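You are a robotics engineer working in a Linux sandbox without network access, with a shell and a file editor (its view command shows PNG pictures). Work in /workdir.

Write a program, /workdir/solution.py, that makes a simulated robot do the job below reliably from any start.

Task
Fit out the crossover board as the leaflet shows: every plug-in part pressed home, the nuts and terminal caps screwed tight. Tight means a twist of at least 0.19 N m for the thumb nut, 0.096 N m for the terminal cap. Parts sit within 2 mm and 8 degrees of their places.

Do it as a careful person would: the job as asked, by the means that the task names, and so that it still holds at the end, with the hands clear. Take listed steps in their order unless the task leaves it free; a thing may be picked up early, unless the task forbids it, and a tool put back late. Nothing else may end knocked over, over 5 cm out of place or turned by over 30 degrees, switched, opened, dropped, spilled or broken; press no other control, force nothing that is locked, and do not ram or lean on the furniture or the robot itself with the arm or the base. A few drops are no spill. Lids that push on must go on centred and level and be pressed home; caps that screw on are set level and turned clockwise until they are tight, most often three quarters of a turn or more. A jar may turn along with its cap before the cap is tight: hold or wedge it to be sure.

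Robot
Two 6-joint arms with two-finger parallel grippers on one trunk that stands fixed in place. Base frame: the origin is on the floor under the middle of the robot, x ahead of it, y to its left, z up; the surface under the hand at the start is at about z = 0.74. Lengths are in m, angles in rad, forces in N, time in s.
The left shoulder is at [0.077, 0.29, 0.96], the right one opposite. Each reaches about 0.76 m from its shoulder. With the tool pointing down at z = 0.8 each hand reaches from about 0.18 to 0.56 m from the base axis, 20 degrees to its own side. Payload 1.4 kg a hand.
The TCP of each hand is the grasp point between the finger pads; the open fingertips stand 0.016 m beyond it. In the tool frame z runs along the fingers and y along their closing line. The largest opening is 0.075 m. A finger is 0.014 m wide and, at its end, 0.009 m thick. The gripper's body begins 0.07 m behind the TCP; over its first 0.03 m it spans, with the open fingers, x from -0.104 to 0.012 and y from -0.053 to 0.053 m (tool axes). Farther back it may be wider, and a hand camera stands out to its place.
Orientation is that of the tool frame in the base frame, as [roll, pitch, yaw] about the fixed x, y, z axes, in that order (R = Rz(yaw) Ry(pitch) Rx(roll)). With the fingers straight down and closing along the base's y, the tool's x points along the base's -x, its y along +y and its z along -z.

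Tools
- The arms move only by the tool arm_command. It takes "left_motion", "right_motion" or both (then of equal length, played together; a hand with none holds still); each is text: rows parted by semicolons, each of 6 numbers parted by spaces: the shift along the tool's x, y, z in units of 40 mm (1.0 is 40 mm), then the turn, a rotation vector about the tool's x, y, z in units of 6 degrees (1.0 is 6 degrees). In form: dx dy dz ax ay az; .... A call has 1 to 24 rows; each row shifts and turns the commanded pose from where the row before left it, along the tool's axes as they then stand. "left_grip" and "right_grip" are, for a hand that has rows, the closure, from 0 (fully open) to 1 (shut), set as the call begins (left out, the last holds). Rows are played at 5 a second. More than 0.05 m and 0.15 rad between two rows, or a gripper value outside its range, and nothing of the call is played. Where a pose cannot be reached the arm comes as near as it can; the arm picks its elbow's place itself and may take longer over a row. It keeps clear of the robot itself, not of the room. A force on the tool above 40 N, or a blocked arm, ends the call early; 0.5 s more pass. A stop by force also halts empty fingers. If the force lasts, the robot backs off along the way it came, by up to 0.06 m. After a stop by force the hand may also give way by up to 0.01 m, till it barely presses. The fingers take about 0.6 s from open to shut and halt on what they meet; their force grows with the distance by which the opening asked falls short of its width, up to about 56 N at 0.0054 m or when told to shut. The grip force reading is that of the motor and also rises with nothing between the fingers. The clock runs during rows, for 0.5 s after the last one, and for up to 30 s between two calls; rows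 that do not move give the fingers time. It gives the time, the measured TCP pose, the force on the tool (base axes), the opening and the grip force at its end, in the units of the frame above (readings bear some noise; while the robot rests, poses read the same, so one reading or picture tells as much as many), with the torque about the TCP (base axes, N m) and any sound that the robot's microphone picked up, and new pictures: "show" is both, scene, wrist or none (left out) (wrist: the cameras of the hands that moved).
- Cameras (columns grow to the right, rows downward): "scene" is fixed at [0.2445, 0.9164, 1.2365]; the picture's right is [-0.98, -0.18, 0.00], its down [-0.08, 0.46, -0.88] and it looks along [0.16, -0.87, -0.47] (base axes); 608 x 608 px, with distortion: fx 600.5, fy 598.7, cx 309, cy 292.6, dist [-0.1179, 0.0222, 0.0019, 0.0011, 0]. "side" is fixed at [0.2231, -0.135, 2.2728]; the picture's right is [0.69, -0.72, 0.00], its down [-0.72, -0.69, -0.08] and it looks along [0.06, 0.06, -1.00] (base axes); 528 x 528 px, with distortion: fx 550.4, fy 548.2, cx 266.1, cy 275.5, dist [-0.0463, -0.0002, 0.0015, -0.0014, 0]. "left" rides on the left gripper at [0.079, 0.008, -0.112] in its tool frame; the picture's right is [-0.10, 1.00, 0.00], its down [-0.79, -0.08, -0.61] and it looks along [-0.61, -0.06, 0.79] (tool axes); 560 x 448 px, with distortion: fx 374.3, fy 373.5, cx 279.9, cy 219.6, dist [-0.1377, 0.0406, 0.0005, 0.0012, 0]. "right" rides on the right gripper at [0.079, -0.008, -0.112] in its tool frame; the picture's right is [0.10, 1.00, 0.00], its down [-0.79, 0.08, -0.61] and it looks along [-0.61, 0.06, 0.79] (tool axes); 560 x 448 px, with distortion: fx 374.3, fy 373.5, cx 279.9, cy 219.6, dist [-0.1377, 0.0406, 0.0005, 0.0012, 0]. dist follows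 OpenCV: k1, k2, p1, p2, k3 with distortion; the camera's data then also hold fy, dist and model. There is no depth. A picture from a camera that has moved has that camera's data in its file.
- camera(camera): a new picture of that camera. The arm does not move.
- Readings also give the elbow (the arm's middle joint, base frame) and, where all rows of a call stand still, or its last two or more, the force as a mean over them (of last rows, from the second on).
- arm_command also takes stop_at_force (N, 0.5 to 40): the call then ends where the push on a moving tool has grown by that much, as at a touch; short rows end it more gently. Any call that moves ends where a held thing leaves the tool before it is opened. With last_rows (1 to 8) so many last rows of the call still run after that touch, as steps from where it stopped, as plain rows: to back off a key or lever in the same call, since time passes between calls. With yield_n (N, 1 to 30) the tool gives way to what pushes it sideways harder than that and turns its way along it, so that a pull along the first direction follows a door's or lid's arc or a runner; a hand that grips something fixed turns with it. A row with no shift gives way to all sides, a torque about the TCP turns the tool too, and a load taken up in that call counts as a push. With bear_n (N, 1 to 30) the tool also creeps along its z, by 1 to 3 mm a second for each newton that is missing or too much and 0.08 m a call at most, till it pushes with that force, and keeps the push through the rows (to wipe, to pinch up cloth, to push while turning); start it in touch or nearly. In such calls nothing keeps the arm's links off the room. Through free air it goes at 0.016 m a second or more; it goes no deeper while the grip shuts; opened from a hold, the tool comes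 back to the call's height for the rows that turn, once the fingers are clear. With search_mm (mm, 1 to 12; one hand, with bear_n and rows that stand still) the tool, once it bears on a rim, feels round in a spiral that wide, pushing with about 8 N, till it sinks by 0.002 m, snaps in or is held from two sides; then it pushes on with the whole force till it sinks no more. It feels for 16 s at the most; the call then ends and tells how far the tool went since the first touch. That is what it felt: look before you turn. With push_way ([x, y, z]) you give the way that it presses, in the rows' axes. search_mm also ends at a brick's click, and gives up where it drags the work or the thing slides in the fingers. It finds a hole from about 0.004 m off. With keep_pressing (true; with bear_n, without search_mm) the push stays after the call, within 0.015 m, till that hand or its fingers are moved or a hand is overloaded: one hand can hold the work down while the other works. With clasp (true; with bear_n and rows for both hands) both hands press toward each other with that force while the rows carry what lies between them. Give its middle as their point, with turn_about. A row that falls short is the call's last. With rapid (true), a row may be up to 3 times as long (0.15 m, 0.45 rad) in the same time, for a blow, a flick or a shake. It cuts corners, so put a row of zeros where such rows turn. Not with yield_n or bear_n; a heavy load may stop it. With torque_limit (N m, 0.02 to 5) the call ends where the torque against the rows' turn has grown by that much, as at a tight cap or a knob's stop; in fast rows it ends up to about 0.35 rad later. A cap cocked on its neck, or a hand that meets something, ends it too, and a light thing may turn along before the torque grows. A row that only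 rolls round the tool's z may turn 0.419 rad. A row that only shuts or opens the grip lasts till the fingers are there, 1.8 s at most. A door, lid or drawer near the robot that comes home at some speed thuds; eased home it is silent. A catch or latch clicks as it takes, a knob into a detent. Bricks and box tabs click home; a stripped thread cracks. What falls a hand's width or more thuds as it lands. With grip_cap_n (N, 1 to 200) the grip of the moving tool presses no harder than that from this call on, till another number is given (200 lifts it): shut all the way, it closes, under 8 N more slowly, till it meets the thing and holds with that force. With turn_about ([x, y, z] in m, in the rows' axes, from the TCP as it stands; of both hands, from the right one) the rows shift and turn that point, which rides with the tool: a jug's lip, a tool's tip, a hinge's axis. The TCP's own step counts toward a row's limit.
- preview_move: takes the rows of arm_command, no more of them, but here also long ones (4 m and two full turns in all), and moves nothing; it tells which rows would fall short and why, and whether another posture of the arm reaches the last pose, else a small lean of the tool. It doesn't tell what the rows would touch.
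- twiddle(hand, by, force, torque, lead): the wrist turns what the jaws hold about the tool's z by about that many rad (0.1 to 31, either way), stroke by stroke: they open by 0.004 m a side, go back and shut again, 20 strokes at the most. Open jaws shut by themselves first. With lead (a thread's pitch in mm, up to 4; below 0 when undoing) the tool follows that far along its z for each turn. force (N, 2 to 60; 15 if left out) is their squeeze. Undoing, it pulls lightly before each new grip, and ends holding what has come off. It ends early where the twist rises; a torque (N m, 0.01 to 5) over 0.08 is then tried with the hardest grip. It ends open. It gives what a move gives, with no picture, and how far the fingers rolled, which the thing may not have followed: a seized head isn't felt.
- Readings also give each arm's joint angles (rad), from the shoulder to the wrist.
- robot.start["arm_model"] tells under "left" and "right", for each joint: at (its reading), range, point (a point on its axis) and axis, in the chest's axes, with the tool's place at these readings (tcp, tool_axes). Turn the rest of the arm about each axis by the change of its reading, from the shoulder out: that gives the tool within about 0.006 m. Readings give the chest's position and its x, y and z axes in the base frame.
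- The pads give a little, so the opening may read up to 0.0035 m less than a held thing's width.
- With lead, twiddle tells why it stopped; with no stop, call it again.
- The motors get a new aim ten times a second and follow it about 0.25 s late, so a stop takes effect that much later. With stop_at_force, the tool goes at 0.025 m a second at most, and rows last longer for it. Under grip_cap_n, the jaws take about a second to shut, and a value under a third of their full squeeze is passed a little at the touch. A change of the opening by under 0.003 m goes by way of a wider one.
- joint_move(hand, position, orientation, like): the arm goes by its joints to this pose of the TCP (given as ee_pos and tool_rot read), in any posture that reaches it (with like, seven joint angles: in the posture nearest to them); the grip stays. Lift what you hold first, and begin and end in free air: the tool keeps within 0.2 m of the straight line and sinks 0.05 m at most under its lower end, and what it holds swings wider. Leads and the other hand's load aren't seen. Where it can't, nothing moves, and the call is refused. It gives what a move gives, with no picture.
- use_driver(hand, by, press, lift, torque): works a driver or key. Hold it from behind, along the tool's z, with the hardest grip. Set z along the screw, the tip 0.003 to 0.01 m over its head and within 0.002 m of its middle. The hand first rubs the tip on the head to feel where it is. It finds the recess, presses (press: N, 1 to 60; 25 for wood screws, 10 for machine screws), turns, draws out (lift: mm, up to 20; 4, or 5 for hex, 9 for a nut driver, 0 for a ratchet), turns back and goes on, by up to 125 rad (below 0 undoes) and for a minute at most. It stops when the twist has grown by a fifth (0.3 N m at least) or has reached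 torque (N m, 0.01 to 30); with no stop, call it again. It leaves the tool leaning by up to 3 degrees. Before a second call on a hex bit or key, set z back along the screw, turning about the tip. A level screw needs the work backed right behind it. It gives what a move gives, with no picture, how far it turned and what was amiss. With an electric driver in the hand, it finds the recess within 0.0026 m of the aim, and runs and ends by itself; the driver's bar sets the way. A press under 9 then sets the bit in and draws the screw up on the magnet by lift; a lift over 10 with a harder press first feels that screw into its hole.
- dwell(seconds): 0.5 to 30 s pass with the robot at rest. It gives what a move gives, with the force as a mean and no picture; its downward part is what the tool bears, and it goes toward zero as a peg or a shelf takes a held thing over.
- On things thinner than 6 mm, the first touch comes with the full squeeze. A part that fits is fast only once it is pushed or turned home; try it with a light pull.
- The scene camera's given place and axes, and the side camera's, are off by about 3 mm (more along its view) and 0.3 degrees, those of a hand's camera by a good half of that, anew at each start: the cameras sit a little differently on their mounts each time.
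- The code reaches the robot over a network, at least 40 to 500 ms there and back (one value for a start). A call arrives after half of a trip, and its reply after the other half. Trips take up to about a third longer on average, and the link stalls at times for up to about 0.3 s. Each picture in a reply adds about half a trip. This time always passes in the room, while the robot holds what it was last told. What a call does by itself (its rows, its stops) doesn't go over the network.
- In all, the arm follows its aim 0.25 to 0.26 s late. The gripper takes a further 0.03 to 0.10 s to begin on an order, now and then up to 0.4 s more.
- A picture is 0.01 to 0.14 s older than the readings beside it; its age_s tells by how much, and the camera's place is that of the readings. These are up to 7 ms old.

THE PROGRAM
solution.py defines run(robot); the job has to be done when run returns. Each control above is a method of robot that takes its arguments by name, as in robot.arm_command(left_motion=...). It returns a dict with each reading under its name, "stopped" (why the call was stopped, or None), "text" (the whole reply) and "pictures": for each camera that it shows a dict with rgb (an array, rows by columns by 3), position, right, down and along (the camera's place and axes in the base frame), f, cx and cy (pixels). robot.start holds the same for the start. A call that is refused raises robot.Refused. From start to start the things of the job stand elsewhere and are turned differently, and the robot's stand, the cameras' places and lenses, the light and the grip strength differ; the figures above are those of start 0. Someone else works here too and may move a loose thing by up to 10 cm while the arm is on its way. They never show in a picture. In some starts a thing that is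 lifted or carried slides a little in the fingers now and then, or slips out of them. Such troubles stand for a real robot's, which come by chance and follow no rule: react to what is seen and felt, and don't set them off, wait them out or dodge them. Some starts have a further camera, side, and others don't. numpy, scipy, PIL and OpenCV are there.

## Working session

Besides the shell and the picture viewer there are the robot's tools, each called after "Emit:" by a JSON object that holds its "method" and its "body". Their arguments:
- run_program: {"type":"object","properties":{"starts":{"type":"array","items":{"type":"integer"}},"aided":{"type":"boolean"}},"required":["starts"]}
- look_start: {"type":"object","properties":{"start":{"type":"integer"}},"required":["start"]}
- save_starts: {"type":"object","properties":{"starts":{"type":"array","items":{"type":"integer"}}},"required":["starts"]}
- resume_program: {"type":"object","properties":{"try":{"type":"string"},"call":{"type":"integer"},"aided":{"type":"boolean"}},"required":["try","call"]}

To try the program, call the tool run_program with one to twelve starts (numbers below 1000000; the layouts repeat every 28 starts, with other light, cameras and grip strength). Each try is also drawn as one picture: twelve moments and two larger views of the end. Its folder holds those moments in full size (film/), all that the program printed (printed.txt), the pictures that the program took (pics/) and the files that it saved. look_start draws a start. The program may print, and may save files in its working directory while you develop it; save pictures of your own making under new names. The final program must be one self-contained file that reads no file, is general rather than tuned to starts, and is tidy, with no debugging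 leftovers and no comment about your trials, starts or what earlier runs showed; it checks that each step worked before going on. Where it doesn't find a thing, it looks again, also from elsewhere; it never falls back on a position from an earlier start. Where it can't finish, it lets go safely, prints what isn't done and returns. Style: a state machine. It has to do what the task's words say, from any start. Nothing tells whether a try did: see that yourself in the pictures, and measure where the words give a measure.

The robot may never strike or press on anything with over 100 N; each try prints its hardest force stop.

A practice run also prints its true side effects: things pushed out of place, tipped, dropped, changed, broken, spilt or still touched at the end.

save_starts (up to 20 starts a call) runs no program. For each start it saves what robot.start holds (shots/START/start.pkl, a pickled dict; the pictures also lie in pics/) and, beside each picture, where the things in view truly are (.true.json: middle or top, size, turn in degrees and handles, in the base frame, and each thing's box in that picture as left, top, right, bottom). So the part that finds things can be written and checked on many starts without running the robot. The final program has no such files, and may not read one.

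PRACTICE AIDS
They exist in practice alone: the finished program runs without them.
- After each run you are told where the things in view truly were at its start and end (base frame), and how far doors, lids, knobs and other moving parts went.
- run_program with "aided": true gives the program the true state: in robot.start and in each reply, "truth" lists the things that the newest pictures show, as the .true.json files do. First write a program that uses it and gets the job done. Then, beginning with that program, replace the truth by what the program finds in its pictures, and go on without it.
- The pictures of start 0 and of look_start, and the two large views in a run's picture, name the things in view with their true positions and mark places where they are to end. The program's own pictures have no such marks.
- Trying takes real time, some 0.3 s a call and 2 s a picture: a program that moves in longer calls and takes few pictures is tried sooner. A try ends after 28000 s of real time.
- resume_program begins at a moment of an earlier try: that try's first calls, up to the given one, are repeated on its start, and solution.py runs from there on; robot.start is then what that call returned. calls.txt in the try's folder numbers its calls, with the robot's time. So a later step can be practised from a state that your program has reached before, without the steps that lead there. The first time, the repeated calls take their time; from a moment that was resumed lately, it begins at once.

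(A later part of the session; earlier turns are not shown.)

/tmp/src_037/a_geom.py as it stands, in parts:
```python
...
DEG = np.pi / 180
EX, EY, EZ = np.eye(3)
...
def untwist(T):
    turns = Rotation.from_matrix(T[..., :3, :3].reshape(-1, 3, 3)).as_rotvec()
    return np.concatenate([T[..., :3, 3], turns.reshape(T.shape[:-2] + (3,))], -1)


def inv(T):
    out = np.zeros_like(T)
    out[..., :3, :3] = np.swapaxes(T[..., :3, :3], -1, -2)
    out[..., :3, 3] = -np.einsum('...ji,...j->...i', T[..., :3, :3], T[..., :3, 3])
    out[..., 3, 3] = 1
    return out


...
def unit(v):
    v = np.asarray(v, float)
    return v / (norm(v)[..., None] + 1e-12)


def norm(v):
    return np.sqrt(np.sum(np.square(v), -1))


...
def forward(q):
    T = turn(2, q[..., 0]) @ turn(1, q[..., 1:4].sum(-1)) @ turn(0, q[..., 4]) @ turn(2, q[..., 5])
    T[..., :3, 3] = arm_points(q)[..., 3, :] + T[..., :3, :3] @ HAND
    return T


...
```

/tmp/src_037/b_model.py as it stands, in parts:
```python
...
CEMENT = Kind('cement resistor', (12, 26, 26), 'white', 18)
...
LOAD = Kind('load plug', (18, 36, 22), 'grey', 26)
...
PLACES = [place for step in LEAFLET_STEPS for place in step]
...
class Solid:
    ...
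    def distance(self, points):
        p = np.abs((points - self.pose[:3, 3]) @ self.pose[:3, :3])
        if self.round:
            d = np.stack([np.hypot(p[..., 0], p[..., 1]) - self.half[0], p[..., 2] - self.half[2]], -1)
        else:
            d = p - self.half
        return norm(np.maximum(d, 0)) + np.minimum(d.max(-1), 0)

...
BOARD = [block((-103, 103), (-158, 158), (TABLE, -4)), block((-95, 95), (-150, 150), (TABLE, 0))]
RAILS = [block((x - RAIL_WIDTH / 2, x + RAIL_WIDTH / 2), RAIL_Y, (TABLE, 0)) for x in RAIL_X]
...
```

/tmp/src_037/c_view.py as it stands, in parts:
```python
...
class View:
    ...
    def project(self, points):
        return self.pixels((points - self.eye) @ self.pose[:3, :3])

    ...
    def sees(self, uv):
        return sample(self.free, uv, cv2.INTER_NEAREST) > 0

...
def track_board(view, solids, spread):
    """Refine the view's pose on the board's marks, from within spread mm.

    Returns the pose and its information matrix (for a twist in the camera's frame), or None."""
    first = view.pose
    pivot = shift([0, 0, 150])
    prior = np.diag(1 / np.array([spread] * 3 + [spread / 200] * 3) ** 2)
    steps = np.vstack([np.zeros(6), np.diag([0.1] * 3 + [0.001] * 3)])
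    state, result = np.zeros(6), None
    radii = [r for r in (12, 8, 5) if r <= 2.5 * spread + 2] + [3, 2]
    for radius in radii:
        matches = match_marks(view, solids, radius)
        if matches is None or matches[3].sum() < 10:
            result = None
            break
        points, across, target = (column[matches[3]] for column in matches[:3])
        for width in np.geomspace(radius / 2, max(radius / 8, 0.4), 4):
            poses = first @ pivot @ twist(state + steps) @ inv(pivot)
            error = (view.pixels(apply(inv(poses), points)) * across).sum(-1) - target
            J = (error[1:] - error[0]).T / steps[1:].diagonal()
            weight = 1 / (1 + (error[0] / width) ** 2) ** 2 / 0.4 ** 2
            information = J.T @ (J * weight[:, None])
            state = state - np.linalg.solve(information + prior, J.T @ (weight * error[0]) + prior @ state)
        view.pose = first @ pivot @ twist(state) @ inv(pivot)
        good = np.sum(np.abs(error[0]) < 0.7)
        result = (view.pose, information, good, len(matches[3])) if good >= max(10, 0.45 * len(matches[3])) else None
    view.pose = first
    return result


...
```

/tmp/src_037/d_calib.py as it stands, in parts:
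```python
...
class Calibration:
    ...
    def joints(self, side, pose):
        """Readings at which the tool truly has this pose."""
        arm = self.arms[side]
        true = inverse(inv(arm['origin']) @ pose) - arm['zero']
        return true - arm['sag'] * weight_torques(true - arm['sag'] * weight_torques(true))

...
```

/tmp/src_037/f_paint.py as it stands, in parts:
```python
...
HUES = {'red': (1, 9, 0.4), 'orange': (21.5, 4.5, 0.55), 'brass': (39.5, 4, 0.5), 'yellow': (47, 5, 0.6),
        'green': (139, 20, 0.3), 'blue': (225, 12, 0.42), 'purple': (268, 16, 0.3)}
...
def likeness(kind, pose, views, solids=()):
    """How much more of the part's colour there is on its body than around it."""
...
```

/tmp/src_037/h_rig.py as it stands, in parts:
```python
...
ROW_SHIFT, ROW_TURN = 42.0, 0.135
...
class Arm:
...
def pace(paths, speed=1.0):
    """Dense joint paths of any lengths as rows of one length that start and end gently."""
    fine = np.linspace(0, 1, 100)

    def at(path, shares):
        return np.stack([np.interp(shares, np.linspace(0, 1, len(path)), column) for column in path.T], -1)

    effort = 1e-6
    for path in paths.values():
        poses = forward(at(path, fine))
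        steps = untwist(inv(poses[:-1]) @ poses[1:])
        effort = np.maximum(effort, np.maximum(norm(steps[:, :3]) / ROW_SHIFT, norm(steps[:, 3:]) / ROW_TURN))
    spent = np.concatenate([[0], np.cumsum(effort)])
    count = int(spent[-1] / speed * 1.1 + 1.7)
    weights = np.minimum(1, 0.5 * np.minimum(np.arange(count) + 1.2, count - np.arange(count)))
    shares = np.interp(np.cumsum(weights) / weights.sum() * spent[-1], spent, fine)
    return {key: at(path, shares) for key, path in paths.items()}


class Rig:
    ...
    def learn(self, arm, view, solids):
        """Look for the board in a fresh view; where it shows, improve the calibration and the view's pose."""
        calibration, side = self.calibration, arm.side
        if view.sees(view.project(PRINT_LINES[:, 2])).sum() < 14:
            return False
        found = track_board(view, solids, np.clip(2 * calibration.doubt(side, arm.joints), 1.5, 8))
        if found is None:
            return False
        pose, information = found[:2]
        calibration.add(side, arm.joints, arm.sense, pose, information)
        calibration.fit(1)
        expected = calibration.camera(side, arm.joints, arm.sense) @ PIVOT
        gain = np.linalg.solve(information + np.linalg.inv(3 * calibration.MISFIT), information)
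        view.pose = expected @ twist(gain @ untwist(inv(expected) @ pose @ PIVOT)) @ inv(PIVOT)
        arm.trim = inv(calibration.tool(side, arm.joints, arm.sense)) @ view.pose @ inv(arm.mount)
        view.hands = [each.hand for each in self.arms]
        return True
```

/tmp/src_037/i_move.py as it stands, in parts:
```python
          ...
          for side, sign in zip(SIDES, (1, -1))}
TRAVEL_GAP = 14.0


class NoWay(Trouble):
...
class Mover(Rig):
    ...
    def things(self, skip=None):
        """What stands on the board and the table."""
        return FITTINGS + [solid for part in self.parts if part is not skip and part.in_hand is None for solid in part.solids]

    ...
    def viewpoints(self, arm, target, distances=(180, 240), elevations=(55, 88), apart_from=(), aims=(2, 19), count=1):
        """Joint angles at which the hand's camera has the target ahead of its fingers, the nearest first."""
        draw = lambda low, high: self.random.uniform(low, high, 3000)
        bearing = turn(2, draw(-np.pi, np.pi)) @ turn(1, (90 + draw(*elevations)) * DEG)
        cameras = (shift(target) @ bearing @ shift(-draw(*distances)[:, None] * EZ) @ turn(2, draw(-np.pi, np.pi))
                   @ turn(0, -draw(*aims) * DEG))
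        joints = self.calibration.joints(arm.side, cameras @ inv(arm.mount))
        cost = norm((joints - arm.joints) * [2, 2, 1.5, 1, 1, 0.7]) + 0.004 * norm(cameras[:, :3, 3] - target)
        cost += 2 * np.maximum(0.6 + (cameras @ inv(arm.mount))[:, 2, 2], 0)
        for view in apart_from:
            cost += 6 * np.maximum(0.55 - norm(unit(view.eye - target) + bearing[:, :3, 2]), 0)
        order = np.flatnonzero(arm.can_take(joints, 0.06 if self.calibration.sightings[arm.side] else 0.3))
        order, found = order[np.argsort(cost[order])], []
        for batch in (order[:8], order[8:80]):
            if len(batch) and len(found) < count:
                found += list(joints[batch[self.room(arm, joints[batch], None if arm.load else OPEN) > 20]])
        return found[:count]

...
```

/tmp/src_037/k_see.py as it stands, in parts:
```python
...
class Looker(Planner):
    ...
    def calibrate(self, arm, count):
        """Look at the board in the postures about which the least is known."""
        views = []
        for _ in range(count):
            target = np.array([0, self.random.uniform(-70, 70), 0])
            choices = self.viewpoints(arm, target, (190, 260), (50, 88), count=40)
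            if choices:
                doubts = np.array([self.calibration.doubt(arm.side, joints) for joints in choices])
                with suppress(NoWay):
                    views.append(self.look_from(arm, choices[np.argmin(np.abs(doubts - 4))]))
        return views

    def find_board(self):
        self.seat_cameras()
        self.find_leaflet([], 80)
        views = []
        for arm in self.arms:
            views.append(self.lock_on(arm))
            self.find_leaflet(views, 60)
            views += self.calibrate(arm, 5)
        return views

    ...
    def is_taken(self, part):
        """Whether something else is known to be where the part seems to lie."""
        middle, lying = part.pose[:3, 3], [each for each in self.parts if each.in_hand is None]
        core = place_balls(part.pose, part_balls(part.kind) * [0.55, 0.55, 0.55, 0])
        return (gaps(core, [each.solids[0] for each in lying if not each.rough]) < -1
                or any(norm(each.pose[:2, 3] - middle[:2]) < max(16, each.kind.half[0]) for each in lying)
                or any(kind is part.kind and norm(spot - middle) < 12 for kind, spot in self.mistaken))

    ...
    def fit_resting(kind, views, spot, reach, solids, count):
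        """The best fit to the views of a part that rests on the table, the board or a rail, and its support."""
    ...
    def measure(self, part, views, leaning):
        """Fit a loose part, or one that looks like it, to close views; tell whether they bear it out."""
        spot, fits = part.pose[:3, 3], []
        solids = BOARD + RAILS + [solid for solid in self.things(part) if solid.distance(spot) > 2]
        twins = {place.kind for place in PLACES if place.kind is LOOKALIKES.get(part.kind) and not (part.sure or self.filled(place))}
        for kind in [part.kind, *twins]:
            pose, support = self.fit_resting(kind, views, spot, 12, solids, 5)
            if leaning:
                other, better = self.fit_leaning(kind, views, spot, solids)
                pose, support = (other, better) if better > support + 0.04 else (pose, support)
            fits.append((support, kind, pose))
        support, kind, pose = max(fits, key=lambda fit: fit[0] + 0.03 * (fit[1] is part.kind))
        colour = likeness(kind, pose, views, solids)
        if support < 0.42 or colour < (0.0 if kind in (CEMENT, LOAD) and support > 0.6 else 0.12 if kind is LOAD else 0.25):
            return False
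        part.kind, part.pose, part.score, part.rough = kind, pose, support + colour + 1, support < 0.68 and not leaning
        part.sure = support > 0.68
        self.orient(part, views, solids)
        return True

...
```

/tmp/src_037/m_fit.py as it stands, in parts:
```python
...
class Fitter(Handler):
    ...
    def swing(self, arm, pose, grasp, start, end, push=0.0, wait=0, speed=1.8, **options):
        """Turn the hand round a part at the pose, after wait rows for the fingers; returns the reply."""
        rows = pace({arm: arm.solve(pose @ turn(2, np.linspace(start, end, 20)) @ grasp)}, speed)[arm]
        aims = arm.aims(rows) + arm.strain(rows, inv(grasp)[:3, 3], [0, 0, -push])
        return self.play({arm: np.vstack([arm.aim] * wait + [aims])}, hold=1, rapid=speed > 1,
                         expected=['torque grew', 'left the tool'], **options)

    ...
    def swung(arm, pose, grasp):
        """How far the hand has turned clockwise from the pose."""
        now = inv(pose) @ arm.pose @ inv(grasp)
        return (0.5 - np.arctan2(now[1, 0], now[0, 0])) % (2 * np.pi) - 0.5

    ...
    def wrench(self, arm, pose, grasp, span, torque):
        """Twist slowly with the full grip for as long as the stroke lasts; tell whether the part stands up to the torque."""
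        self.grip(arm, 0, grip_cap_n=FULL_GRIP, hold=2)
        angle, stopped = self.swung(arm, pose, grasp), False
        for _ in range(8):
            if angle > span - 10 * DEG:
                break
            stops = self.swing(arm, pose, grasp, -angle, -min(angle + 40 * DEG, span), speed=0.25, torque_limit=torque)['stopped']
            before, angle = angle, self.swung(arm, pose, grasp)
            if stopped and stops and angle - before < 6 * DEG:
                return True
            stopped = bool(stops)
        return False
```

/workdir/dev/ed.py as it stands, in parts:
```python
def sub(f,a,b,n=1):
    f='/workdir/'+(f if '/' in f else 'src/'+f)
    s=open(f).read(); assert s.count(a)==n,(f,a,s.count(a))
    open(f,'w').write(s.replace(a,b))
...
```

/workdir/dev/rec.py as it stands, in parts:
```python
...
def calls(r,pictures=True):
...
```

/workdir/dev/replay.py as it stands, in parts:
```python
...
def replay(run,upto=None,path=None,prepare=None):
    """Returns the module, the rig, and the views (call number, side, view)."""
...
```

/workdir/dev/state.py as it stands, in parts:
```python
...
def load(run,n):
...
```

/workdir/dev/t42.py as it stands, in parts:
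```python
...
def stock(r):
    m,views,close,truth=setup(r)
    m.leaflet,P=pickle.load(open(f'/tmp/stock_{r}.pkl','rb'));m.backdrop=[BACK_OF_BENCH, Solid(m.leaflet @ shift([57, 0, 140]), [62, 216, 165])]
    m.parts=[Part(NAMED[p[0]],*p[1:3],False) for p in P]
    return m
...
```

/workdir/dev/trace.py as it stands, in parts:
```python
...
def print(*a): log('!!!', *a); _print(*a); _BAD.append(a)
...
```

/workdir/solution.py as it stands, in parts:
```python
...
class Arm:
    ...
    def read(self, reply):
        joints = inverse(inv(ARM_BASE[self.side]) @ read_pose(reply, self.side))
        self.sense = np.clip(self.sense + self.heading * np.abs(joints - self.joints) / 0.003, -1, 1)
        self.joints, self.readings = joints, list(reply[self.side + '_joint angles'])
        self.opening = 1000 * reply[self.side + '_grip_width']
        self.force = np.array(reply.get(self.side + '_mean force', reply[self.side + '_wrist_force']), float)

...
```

View /workdir/dev/t.png

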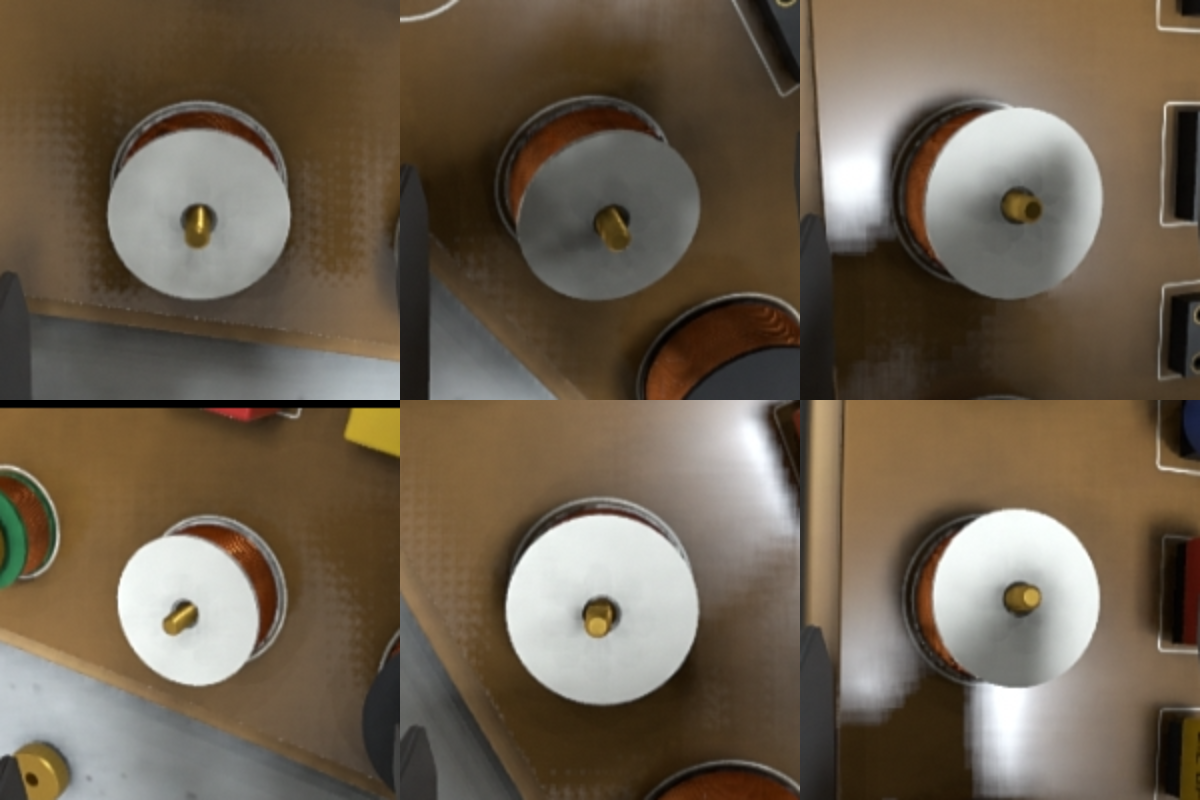

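```bash
cd /workdir; cat > dev/t138.py <<'E'
import sys;sys.path[:0]=['/workdir/dev','/workdir/src']
import state,glob,replay,cv2,re
from n_main import *
replay.Replay=lambda r:None
out=[]
for f in sorted(glob.glob('/tmp/state_03[67]_*stock.pkl')):
    _,r,s,n=f[:-4].split('_');m=state.load(f'{r}_start{s}',n);views=m.args[1]
    for place in PLACES[:2]:
        spot=place.pose[:3,3];V=[v for v in views if v.sees(v.project(spot+25*np.array([EX,EY,-EX,-EY]))).all() and norm(v.eye-spot)<270 and unit(v.eye-spot)[2]>0.8]
        for vs in (V[:2],V[-2:],V[:1]):
            if vs:
                solids=BOARD+RAILS+[x for x in m.things() if x.distance(spot)>2]
                pose,sup=m.fit_resting(place.kind,vs,spot,12,solids,5);out.append((round(sup,2),round(likeness(place.kind,pose,vs,solids),2),len(vs),place.kind.name[:3]))
print(len(out),[(float(a),float(b),c,d) for a,b,c,d in sorted(out)[::-1][:14]])
E
python dev/t138.py; python - <<'E'
import sys;sys.path[:0]=['/workdir/dev','/workdir/src']
from rec import calls
import numpy as np
C=calls('037_start124')
for n,(name,a,r) in enumerate(C):
    if isinstance(r,str):
        print(n,name,r)
        for k in a:
            if 'motion' in k: print(k,np.array([[float(x) for x in row.split()] for row in a[k].split(';')]).round(2)[:6])
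        print(C[n-1][0],C[n-1][2].get('left_joint angles'),C[n-1][2].get('right_joint angles'),C[n-2][0])
E
```

```text
84 [(0.85, 0.0, 1, 'lar'), (0.85, 0.0, 1, 'lar'), (0.85, 0.0, 1, 'lar'), (0.84, 0.04, 1, 'med'), (0.8, 0.0, 1, 'lar'), (0.8, 0.0, 1, 'lar'), (0.8, 0.0, 1, 'lar'), (0.8, -0.0, 1, 'lar'), (0.8, -0.0, 1, 'lar'), (0.8, -0.0, 1, 'lar'), (0.8, 0.0, 1, 'lar'), (0.8, 0.0, 1, 'lar'), (0.8, 0.0, 1, 'lar'), (0.77, 0.0, 1, 'med')]
667 arm_command REFUSED row 3 steps farther than a row can; nothing moved
left_motion [[-0.04  0.04 -0.64 -0.04 -0.08  0.02]
 [-0.13 -0.07 -1.01 -0.06 -0.05  0.08]
 [ 0.31 -0.2  -0.18  0.07  0.03 -1.45]
 [ 0.2  -0.12 -0.19  0.02 -0.01 -1.18]
 [ 0.19 -0.1  -0.19  0.03 -0.02 -1.18]
 [ 0.18 -0.09 -0.18  0.03 -0.02 -1.18]]
camera None None arm_command
```

```bash
cd /workdir; sed -i 's/for a,b,c,d in sorted(out)\[::-1\]\[:14\]/for a,b,c,d in sorted(o for o in out if o[2]>1)[::-1][:8]/' dev/t138.py; python dev/t138.py; cat src/j_grasp.py | sed -n 150,372p
```

```text
84 [(0.67, 0.01, 2, 'med'), (0.6, 0.01, 2, 'med'), (0.59, 0.03, 2, 'med'), (0.59, 0.03, 2, 'med'), (0.58, 0.01, 2, 'med'), (0.58, -0.03, 2, 'lar'), (0.58, -0.14, 2, 'lar'), (0.57, 0.02, 2, 'med')]
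        room[which] = gap
    return room


def takers(kind, grasp, choices):
    """Those of the choices with which the other hand can take a part over from the grasp."""
    choices = choices[choices.poses[:, :3, 2] @ grasp[:3, 2] < 0.45]
    room = hands_apart(kind, grasp, choices)
    choices = choices.plus(np.where(room > 1.5, 4 / np.maximum(room, 1) + 2 * ramp(room, 3, 1.5), np.inf))
    return choices.first_of(np.round(choices.poses[:, :3, 1:3].reshape(-1, 6), 2))


class Planner(Mover):
    """Chooses how to take a part, and how to pass it between the hands until one can fit it."""

    def posture_cost(self, arm, tools, lift):
        """What speaks against each tool pose; infinite if it is out of reach, also when lifted or drawn back."""
        joints = self.calibration.joints(arm.side, np.stack([tools, shift([0, 0, lift]) @ tools, tools @ shift([0, 0, -APPROACH])]))
        leeway, elbow = arm.leeway(joints).min(0), np.minimum(joints, arm.posture(joints))[..., 2].min(0)
        fine = (leeway > 0.04) & (tools[:, 2, 2] < -0.6)
        fine[fine] = arm.can_take(joints[0, fine], 0.04)
        cost = 0.08 / np.maximum(leeway, 0.01) + 10 * ramp(elbow, 0.9, 0.4) ** 2
        return np.where(fine, cost + 5 * (1 + tools[:, 2, 2]), np.inf)

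    def room_cost(self, arm, tools, openings, skip=None, backs=(0, 8, 20, APPROACH)):
        """What speaks against the room that the hand has on its way in; only the fingertips may go down to the table."""
        obstacles, room = self.obstacles(skip), np.full(len(tools), 8.0)
        balls = open_balls(openings)
        padded = balls + np.clip(0.08 * (6 - balls[..., 2:3]), 0, 6) * [0, 0, 0, 1]
        for back in backs:
            live = np.flatnonzero(room > 1)
            poses = tools[live] @ shift([0, 0, -back])
            there = place_balls(poses, padded[live])
            room[live] = np.min([room[live], gaps(there, obstacles[2:], 8.0), 5 * gaps(there, obstacles[:1], 2.0),
                                 self.beam_room(arm, poses, balls[live])], 0)
        live = np.flatnonzero(room > 1)
        room[live] *= gaps(arm.links(self.calibration.joints(arm.side, tools[live]))[:, 1:], obstacles) > 8
        return np.where(room > 1, 1.5 / np.maximum(room, 1), np.inf)

    def beam_room(self, arm, tools, balls):
        """How far the hand keeps from the robot's own beam, both truly and by the readings that its controller goes by."""
        true, room = inv(self.calibration.arms['base']) @ tools, np.full(len(tools), np.inf)
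        near = true[:, 0, 3] < 320
        read = ARM_BASE[arm.side] @ forward(self.calibration.joints(arm.side, tools[near]))
        room[near] = np.minimum(*[gaps(place_balls(poses, balls[near]), [BEAM], 8.0) for poses in (true[near], read)])
        return room

    def stand_cost(self, arm, tools, openings, lift, skip=None):
        cost = self.posture_cost(arm, tools, lift)
        live = np.isfinite(cost)
        cost[live] += self.room_cost(arm, tools[live], np.broadcast_to(openings, cost.shape)[live], skip)
        return cost

    def can_press(self, arm, tools, openings):
        """Whether the motors can aim as far beyond each tool pose as it takes to press a part home."""
        joints = self.calibration.joints(arm.side, shift([0, 0, PIN_LENGTH / 2]) @ tools)
        aims = joints + arm.strain(joints, FINGER_TIP * EZ, [0, 0, -20])
        return (joint_room(aims) > 0) & (self.beam_room(arm, arm.tool(aims), open_balls(openings)) > 0)

    def margins(self, arm, part, grasps):
        """How much wider than the part the fingers had best be on each side (zero if there is no room), and the cost of that."""
        margin, cost = np.zeros(len(grasps)), np.full(len(grasps), np.inf)
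        for each in MARGINS:
            todo, fresh = cost > 3 / each + 0.2, cost.copy()
            fresh[todo] = self.room_cost(arm, part.pose @ grasps.poses[todo], grasps.width[todo] + 2 * each, part) + 3 / each
            margin, cost = np.where(fresh < cost, each, margin), np.minimum(fresh, cost)
        return margin, cost

    def pick_grasps(self, arm, part, grasps):
        """Those of the grasps with which the arm can take a loose part up."""
        tips = apply(part.pose @ grasps.poses, np.array([[-7, 0, FINGER_TIP], [7, 0, FINGER_TIP]]))
        grasps = grasps[tips[..., 2].min(1) > TABLE + 0.5]
        grasps = grasps.plus(self.posture_cost(arm, part.pose @ grasps.poses, 30))
        grasps = grasps[np.isfinite(self.room_cost(arm, part.pose @ grasps.poses, grasps.width + 2 * MARGINS[2], part, (0,)))]
        grasps = grasps.varied(3)[:600]
        eyes = (part.pose @ grasps.poses @ shift([0, 0, -APPROACH]) @ arm.mount)[:, :3, 3]
        blind = np.any([solid.hides(part.pose[:3, 3], eyes) for solid in self.things(part)], 0)
        return grasps.plus(self.margins(arm, part, grasps)[1] + 1.5 * blind + self.random.uniform(0, 1.5 * part.failures, len(grasps)))

    def fitting(self, arm, place, grasps):
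        """For each grasp: the cost of fitting a part with it, the part's pose for that, and how far it can be screwed."""
        kind = place.kind
        turns = np.arange(0, 360, 180 if kind.pitch else 7.5) * DEG
        poses = place.pose @ turn(2, turns)
        tools = (poses @ grasps.poses[:, None]).reshape(-1, 4, 4)
        openings = np.repeat(grasps.width, len(turns)) + 2 * MARGINS[0 if kind.torque else 2]
        cost = self.stand_cost(arm, tools, openings, place.lift + 15)
        if kind.pitch:
            live = np.flatnonzero(np.isfinite(cost))
            cost[live[~self.can_press(arm, tools[live], openings[live])]] = np.inf
        cost = cost.reshape(len(grasps), len(turns))
        spans = np.zeros(cost.shape)
        if kind.torque:
            worst = np.maximum.accumulate([np.roll(cost, steps, 1) for steps in range(28)])
            strokes = worst[6:] + 10 / turns[6:28, None, None]
            cost, spans = strokes.min(0), turns[6 + strokes.argmin(0)]
        best = np.arange(len(grasps)), cost.argmin(1)
        return cost[best], poses[best[1]], spans[best]

    def fitting_grasps(self, arm, place):
        grasps = head_grasps(place.kind)
        grasps = grasps.plus(self.fitting(arm, place, grasps)[0])[:700]
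        if place.kind.pitch:
            return grasps
        poses = turn(2, np.arange(0, 360, 30) * DEG) @ grasps.poses[:, None]
        return Grasps(place.kind, poses.reshape(-1, 4, 4), np.repeat(grasps.cost, 12))

    def direct_grasps(self, arm, place, grasps):
        """Those of the grasps with which the arm can go on to fit the part itself."""
        grasps = grasps[grasps.poses[:, 2, 2] < -0.6]
        if not place.kind.pitch:
            grasps = grasps.first_of(np.round(grasps.poses[:, 2], 1))
        grasps = grasps[:80]
        return grasps.plus(self.fitting(arm, place, grasps)[0])

    def meetings(self, giver, grasp, taken, back=APPROACH):
        """Joint angles at which the giver offers a part in mid-air, and at which the other hand waits, back mm short of
        its pose taken; that may be a stack of poses to choose from."""
        taker = self.other(giver)
        middle = self.calibration.arms['base'][1, 3]
        spots = self.random.uniform([-70, middle - 130, 75], [70, middle + 130, 230], (6000, 3))
        parts = twist(np.c_[spots, Rotation.random(6000, self.random).as_rotvec()])
        tools = np.stack([parts @ grasp, parts @ taken])
        tools = tools[:, np.all(tools[..., 2, 2] < 0.35, 0)]
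        cost, stands = 0.002 * tools[0, :, 2, 3], []
        for arm, poses in zip((giver, taker), tools):
            joints = self.calibration.joints(arm.side, np.stack([poses, poses @ shift([0, 0, -back])]))
            room = arm.leeway(joints).min(0)
            cost += np.where(room > 0.08, 0.08 / np.maximum(room, 0.08) + 0.15 * norm(joints[0] - arm.joints), np.inf)
            stands.append(joints)
        order = np.argsort(cost)[:min(np.isfinite(cost).sum(), 48)]
        for best in np.split(order, [6, 18]):
            (give, leave), (take, wait) = stands[0][:, best], stands[1][:, best]
            fine = giver.can_take(give) & taker.can_take(take) & (ball_gaps(giver.links(give), taker.links(take)) > 20)
            for arm, joints in ((giver, give), (giver, leave), (taker, take), (taker, wait)):
                fine &= self.room(arm, joints) > 20
            fine &= hand_gaps(giver.links(give), taker.tool(take), 40) > 15
            fine &= hand_gaps(taker.links(take), giver.tool(give), 40) > 15
            yield from zip(give[fine], wait[fine])

    def plan_way(self, place, starts, most=3):
        """The cheapest chain of (arm, grasp) from one of the arms' start grasps to a grasp that fits the part, with
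        most handovers at most, and its cost."""
        kind, queue = place.kind, []
        finals = {arm: self.fitting_grasps(arm, place) for arm in self.arms} if most else {}
        least = {arm: grasps.cost.min(initial=np.inf) for arm, grasps in finals.items()}

        def add(cost, way, arm, grasps, done):
            ahead = 0 if done else 2.5 + min(PASSING_COST + least[self.other(arm)], 2 * PASSING_COST + 2.5 + least[arm])
            for grasp, more in zip(grasps.poses, grasps.cost):
                if np.isfinite(ahead):
                    heapq.heappush(queue, (cost + more + ahead, self.random.random(), cost + more, way + [(arm, grasp)], done))

        for arm, grasps in starts.items():
            add(0, [], arm, self.direct_grasps(arm, place, grasps)[:1], True)
            if most:
                add(0, [], arm, grasps.varied(1)[:60], False)
        for _ in range(150):
            if not queue:
                break
            *_, cost, way, done = heapq.heappop(queue)
            arm, grasp = way[-1]
            if done and all(next(self.meetings(a, g, h), None) for (a, g), (_, h) in zip(way, way[1:])):
                return way, cost
            if not done:
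                taker = self.other(arm)
                add(cost + PASSING_COST, way, taker, takers(kind, grasp, finals[taker])[:3], True)
                if len(way) < most:
                    add(cost + PASSING_COST, way, taker, takers(kind, grasp, passing_grasps(kind))[:4], False)
        return None, np.inf

    def best_way(self, part, place):
        """The chain of (arm, grasp) that takes a loose part to its place, and its cost; none if it had better be moved first."""
        starts = {arm: self.pick_grasps(arm, part, square_grasps(part)) for arm in self.arms}
        if part.kind.pitch or not part.upright:
            return self.plan_way(place, starts)
        way, cost = self.plan_way(place, starts, 0)
        pick, fit = (min(grasps.cost.min(initial=np.inf) for grasps in sets)
                     for sets in (starts.values(), (self.fitting_grasps(arm, place) for arm in self.arms)))
        return (way, cost) if cost < pick + fit + RELAY_COST * (1 + part.moves) else (None, np.inf)

    def best_shift(self, part):
        """An arm and a grasp with which a loose part can at least be moved, or None."""
        families = [square_grasps] + [partial(makeshift_grasps, lean=lean * DEG) for lean in (0, 12, -12, 20, -20)]
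        options = []
        for family in families:
            for arm in self.arms:
                grasps = self.pick_grasps(arm, part, family(part))
                options += [(cost, arm, grasp) for cost, grasp in zip(grasps.cost[:1], grasps.poses)]
            if options and min(cost for cost, *_ in options) < 4.8:
                break
        return min(options, key=lambda option: option[0])[1:] if options else None

    def free_places(self, arm, part, goal):
        """Poses in which the arm can let its part go on the open table, those with room and near the goal first."""
        kind, grasp = part.kind, inv(part.in_hand)
        spots = np.stack(np.meshgrid(np.arange(TABLE_FRONT + 20, 230, 12), np.arange(-500, 540, 12), TABLE + 8), -1).reshape(-1, 3)
        radius = kind.half[0] if kind.round and not kind.pitch else norm(kind.half[1:]) + 4
        room = gaps(np.c_[spots, np.full(len(spots), radius)][:, None], self.obstacles()[2:], 35)
        room = np.minimum(room, 3 * (spots[:, 0] - TABLE_FRONT - radius) + 10)
        stretch = np.maximum(norm((spots - arm.foot[:3, 3])[:, :2]) - 480, 0)
        cost = np.where(room > 5, 30 / np.maximum(room, 5) + 0.015 * norm((spots - goal)[:, :2]) + 0.03 * stretch, np.inf)
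        sides = [(np.eye(4), 6 * bool(kind.pitch)), (turn(0, np.pi), 5)]
        sides += [(turn(1, np.pi / 2) @ turn(2, roll), 4 * (not kind.pitch) + 3 * (abs(np.sin(roll)) > 0.5 and not kind.round))
                  for roll in np.arange(0, 360, 15 if kind.round else 90) * DEG]
        fingers, options = place_balls(grasp, hand_balls(arm.opening + 2 * MARGINS[2]))[:2 * len(FINGER_POINTS), :3], []
        for side, extra in sides:
            bottom, tips = (apply(side, points)[:, 2].min() for points in (part_balls(kind)[:, :3], fingers))
            drop = max(bottom - tips + 1.5, 0)
            if (side @ grasp)[2, 2] < -0.6 and drop < 15:
                options += [(shift([0, 0, drop - bottom - 8]) @ turn(2, yaw) @ side, extra + drop / 2)
                            for yaw in np.arange(0, 360, 15) * DEG]
        for _ in range(80 * bool(options)):
            spot = spots[np.argmin(cost)]
            if not np.isfinite(cost.min()):
                return
            cost[norm(spots - spot) < 20] = np.inf
            poses = shift(spot) @ np.array([pose for pose, _ in options])
            against = self.stand_cost(arm, shift([0, 0, 2]) @ poses @ grasp, arm.opening + 2 * MARGINS[2], 30)
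            against += [extra for _, extra in options]
            if against.min() < np.inf:
                cost[norm(spots - spot) < 35] = np.inf
                yield poses[np.argmin(against)]
```

```bash
cd /workdir; cat > /tmp/e1.py <<'E'
import sys;sys.path.insert(0,'/workdir/dev')
from ed import *
sub('k_see.py',"""        if support < 0.42 or colour < (0.0 if kind in (CEMENT, LOAD) and support > 0.6 else 0.12 if kind is LOAD else 0.25):
            return False
""","""        dull = kind is LOAD or (kind.colour not in HUES and support > 0.68)
        if support < 0.42 or colour < (0.0 if kind in (CEMENT, LOAD) and support > 0.6 else 0.11 if dull else 0.25):
            return False
""")
sub('k_see.py','''        """Whether something else is known to be where the part seems to lie."""''','''        """Whether something else is known to be where the part seems to lie, or it has twice been looked for there in vain."""''')
sub('k_see.py',"or any(kind is part.kind and norm(spot - middle) < 12 for kind, spot in self.mistaken))","or sum(kind is part.kind and norm(spot - middle) < 12 for kind, spot in self.mistaken) > 1)")
sub('k_see.py','''        """Look at the board in the postures about which the least is known."""
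        views = []
        for _ in range(count):
            target = np.array([0, self.random.uniform(-70, 70), 0])
            choices = self.viewpoints(arm, target, (190, 260), (50, 88), count=40)
''','''        """Look at the board in the postures about which the least is known, until the arm has count sightings of it."""
        views = []
        for _ in range(2 * count):
            if len(self.calibration.sightings[arm.side]) >= count:
                break
            target = np.array([0, self.random.uniform(-70, 70), 0])
            choices = [joints for joints in self.viewpoints(arm, target, (190, 260), (50, 88), count=40) if joints[2] > BENT]
''')
sub('k_see.py',"views += self.calibrate(arm, 5)","views += self.calibrate(arm, 6)")
sub('i_move.py',"TRAVEL_GAP = 14.0\n","TRAVEL_GAP = 14.0\nBENT = 0.8  # An elbow that is straighter than this follows its aim badly.\n")
sub('i_move.py',"        cost += 2 * np.maximum(0.6 + (cameras @ inv(arm.mount))[:, 2, 2], 0)\n","        cost += 2 * np.maximum(0.6 + (cameras @ inv(arm.mount))[:, 2, 2], 0) + 8 * np.maximum(BENT - joints[:, 2], 0)\n")
sub('h_rig.py',"""        poses = forward(at(path, fine))
        steps = untwist(inv(poses[:-1]) @ poses[1:])
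        effort = np.maximum(effort, np.maximum(norm(steps[:, :3]) / ROW_SHIFT, norm(steps[:, 3:]) / ROW_TURN))
""","""        joints = at(path, fine)
        poses = forward(joints)
        steps = untwist(inv(poses[:-1]) @ poses[1:])
        turns = np.maximum(norm(steps[:, 3:]), np.abs(np.diff(joints, axis=0)).max(1))
        effort = np.maximum(effort, np.maximum(norm(steps[:, :3]) / ROW_SHIFT, turns / ROW_TURN))
""")
sub('h_rig.py',"fine = np.linspace(0, 1, 100)","fine = np.linspace(0, 1, 400)")
sub('h_rig.py',"""        if found is None:
            return False
        pose, information = found[:2]
""","""        if found is None:
            found = track_board(view, solids, 8)
            if found is None or found[2] < max(35, 0.85 * found[3]):
                return False
        pose, information = found[:2]
""")
sub('m_fit.py',"""            stops = self.swing(arm, pose, grasp, -angle, -min(angle + 40 * DEG, span), speed=0.25, torque_limit=torque)['stopped']
            before, angle = angle, self.swung(arm, pose, grasp)
            if stopped and stops and angle - before < 6 * DEG:
                return True
            stopped = bool(stops)
""","""            reply = self.swing(arm, pose, grasp, -angle, -min(angle + 40 * DEG, span), speed=0.25, torque_limit=torque)
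            before, angle, stops = angle, self.swung(arm, pose, grasp), 'torque grew' in (reply['stopped'] or '')
            if stopped and stops and angle - before < 6 * DEG:
                return True
            stopped = stops
""")
sub('m_fit.py',"if angle > span - 10 * DEG:","if angle > span - 10 * DEG or arm.opening < 4:")
sub('c_view.py',"    Returns the pose and its information matrix (for a twist in the camera's frame), or None.","    Returns the pose, its information matrix (for a twist in the camera's frame), and how many marks fit of how many; or None.")
E
python /tmp/e1.py; grep -h "torque grew" runs/037_start131/calls.txt | head -3; python - <<'E'
import sys;sys.path[:0]=['/workdir/dev','/workdir/src']
from rec import calls
from collections import Counter
import re
c=Counter()
for run in ('037_start131','037_start130','037_start127'):
  for n,a,r in calls(run,False):
    if isinstance(r,dict) and r.get('stopped'): c[re.sub(r'[\d.]+','N',r['stopped'])]+=1
print(c)
E
python dev/build.py dev/harness.py dev/trace.py; python dev/plansim.py 2>&1 | tail -3; sed -n 1,40p dev/harness.py
```

```text
Counter({'stopped in row N (left hand): the torque grew by the amount asked; the commanded pose is now the measured one': 32, 'stopped in row N (right hand): the torque grew by the amount asked; the commanded pose is now the measured one': 12, 'stopped in row N (left hand): the held thing left the tool; the commanded pose is now the measured one': 2})
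3104 lines
Still running in the background as job /tmp/bash_jobs.1000/b63e0834da24 (pid 9884).
```

```bash
kill -- -$(cat /tmp/bash_jobs.1000/b63e0834da24/pid); cd /workdir; sed -n 1,45p dev/harness.py; python -c "import ast;ast.parse(open('solution.py').read())"; grep -c BENT solution.py
```

```text
import pickle
import time
import traceback
import sys
import numpy as np
np.set_printoptions(precision=2, suppress=True, linewidth=200)
LOGF = [None]


def log(*a):
    if LOGF[0] is None:
        LOGF[0] = open('log.txt', 'w')
    LOGF[0].write(' '.join(map(str, a)) + '\n'); LOGF[0].flush()


class Recorder:
    """Passes calls on to the robot and records them (pictures lie in pics/)."""

    def __init__(self, robot):
        self._robot = robot
        self.start = robot.start
        self.Refused = robot.Refused
        self.count = 0
        self.last = robot.start
        self._file = open('calls.pkl', 'wb')
        self._save('start', {}, robot.start)

    def _save(self, name, args, reply):
        if isinstance(reply, dict):
            reply = dict(reply)
            reply['pictures'] = {k: {a: b for a, b in p.items() if a != 'rgb'} for k, p in reply.get('pictures', {}).items()}
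        pickle.dump((name, args, reply), self._file)
        self._file.flush()

    def __getattr__(self, name):
        def call(**args):
            try:
                reply = getattr(self._robot, name)(**args)
            except self._robot.Refused as e:
                self._save(name, args, 'REFUSED ' + str(e))
                log('REFUSED', name, e)
                raise
            self.count += 1
            for side, picture in reply.get('pictures', {}).items(): picture['seq'] = (self.count, side)
            self.last = reply
3
```

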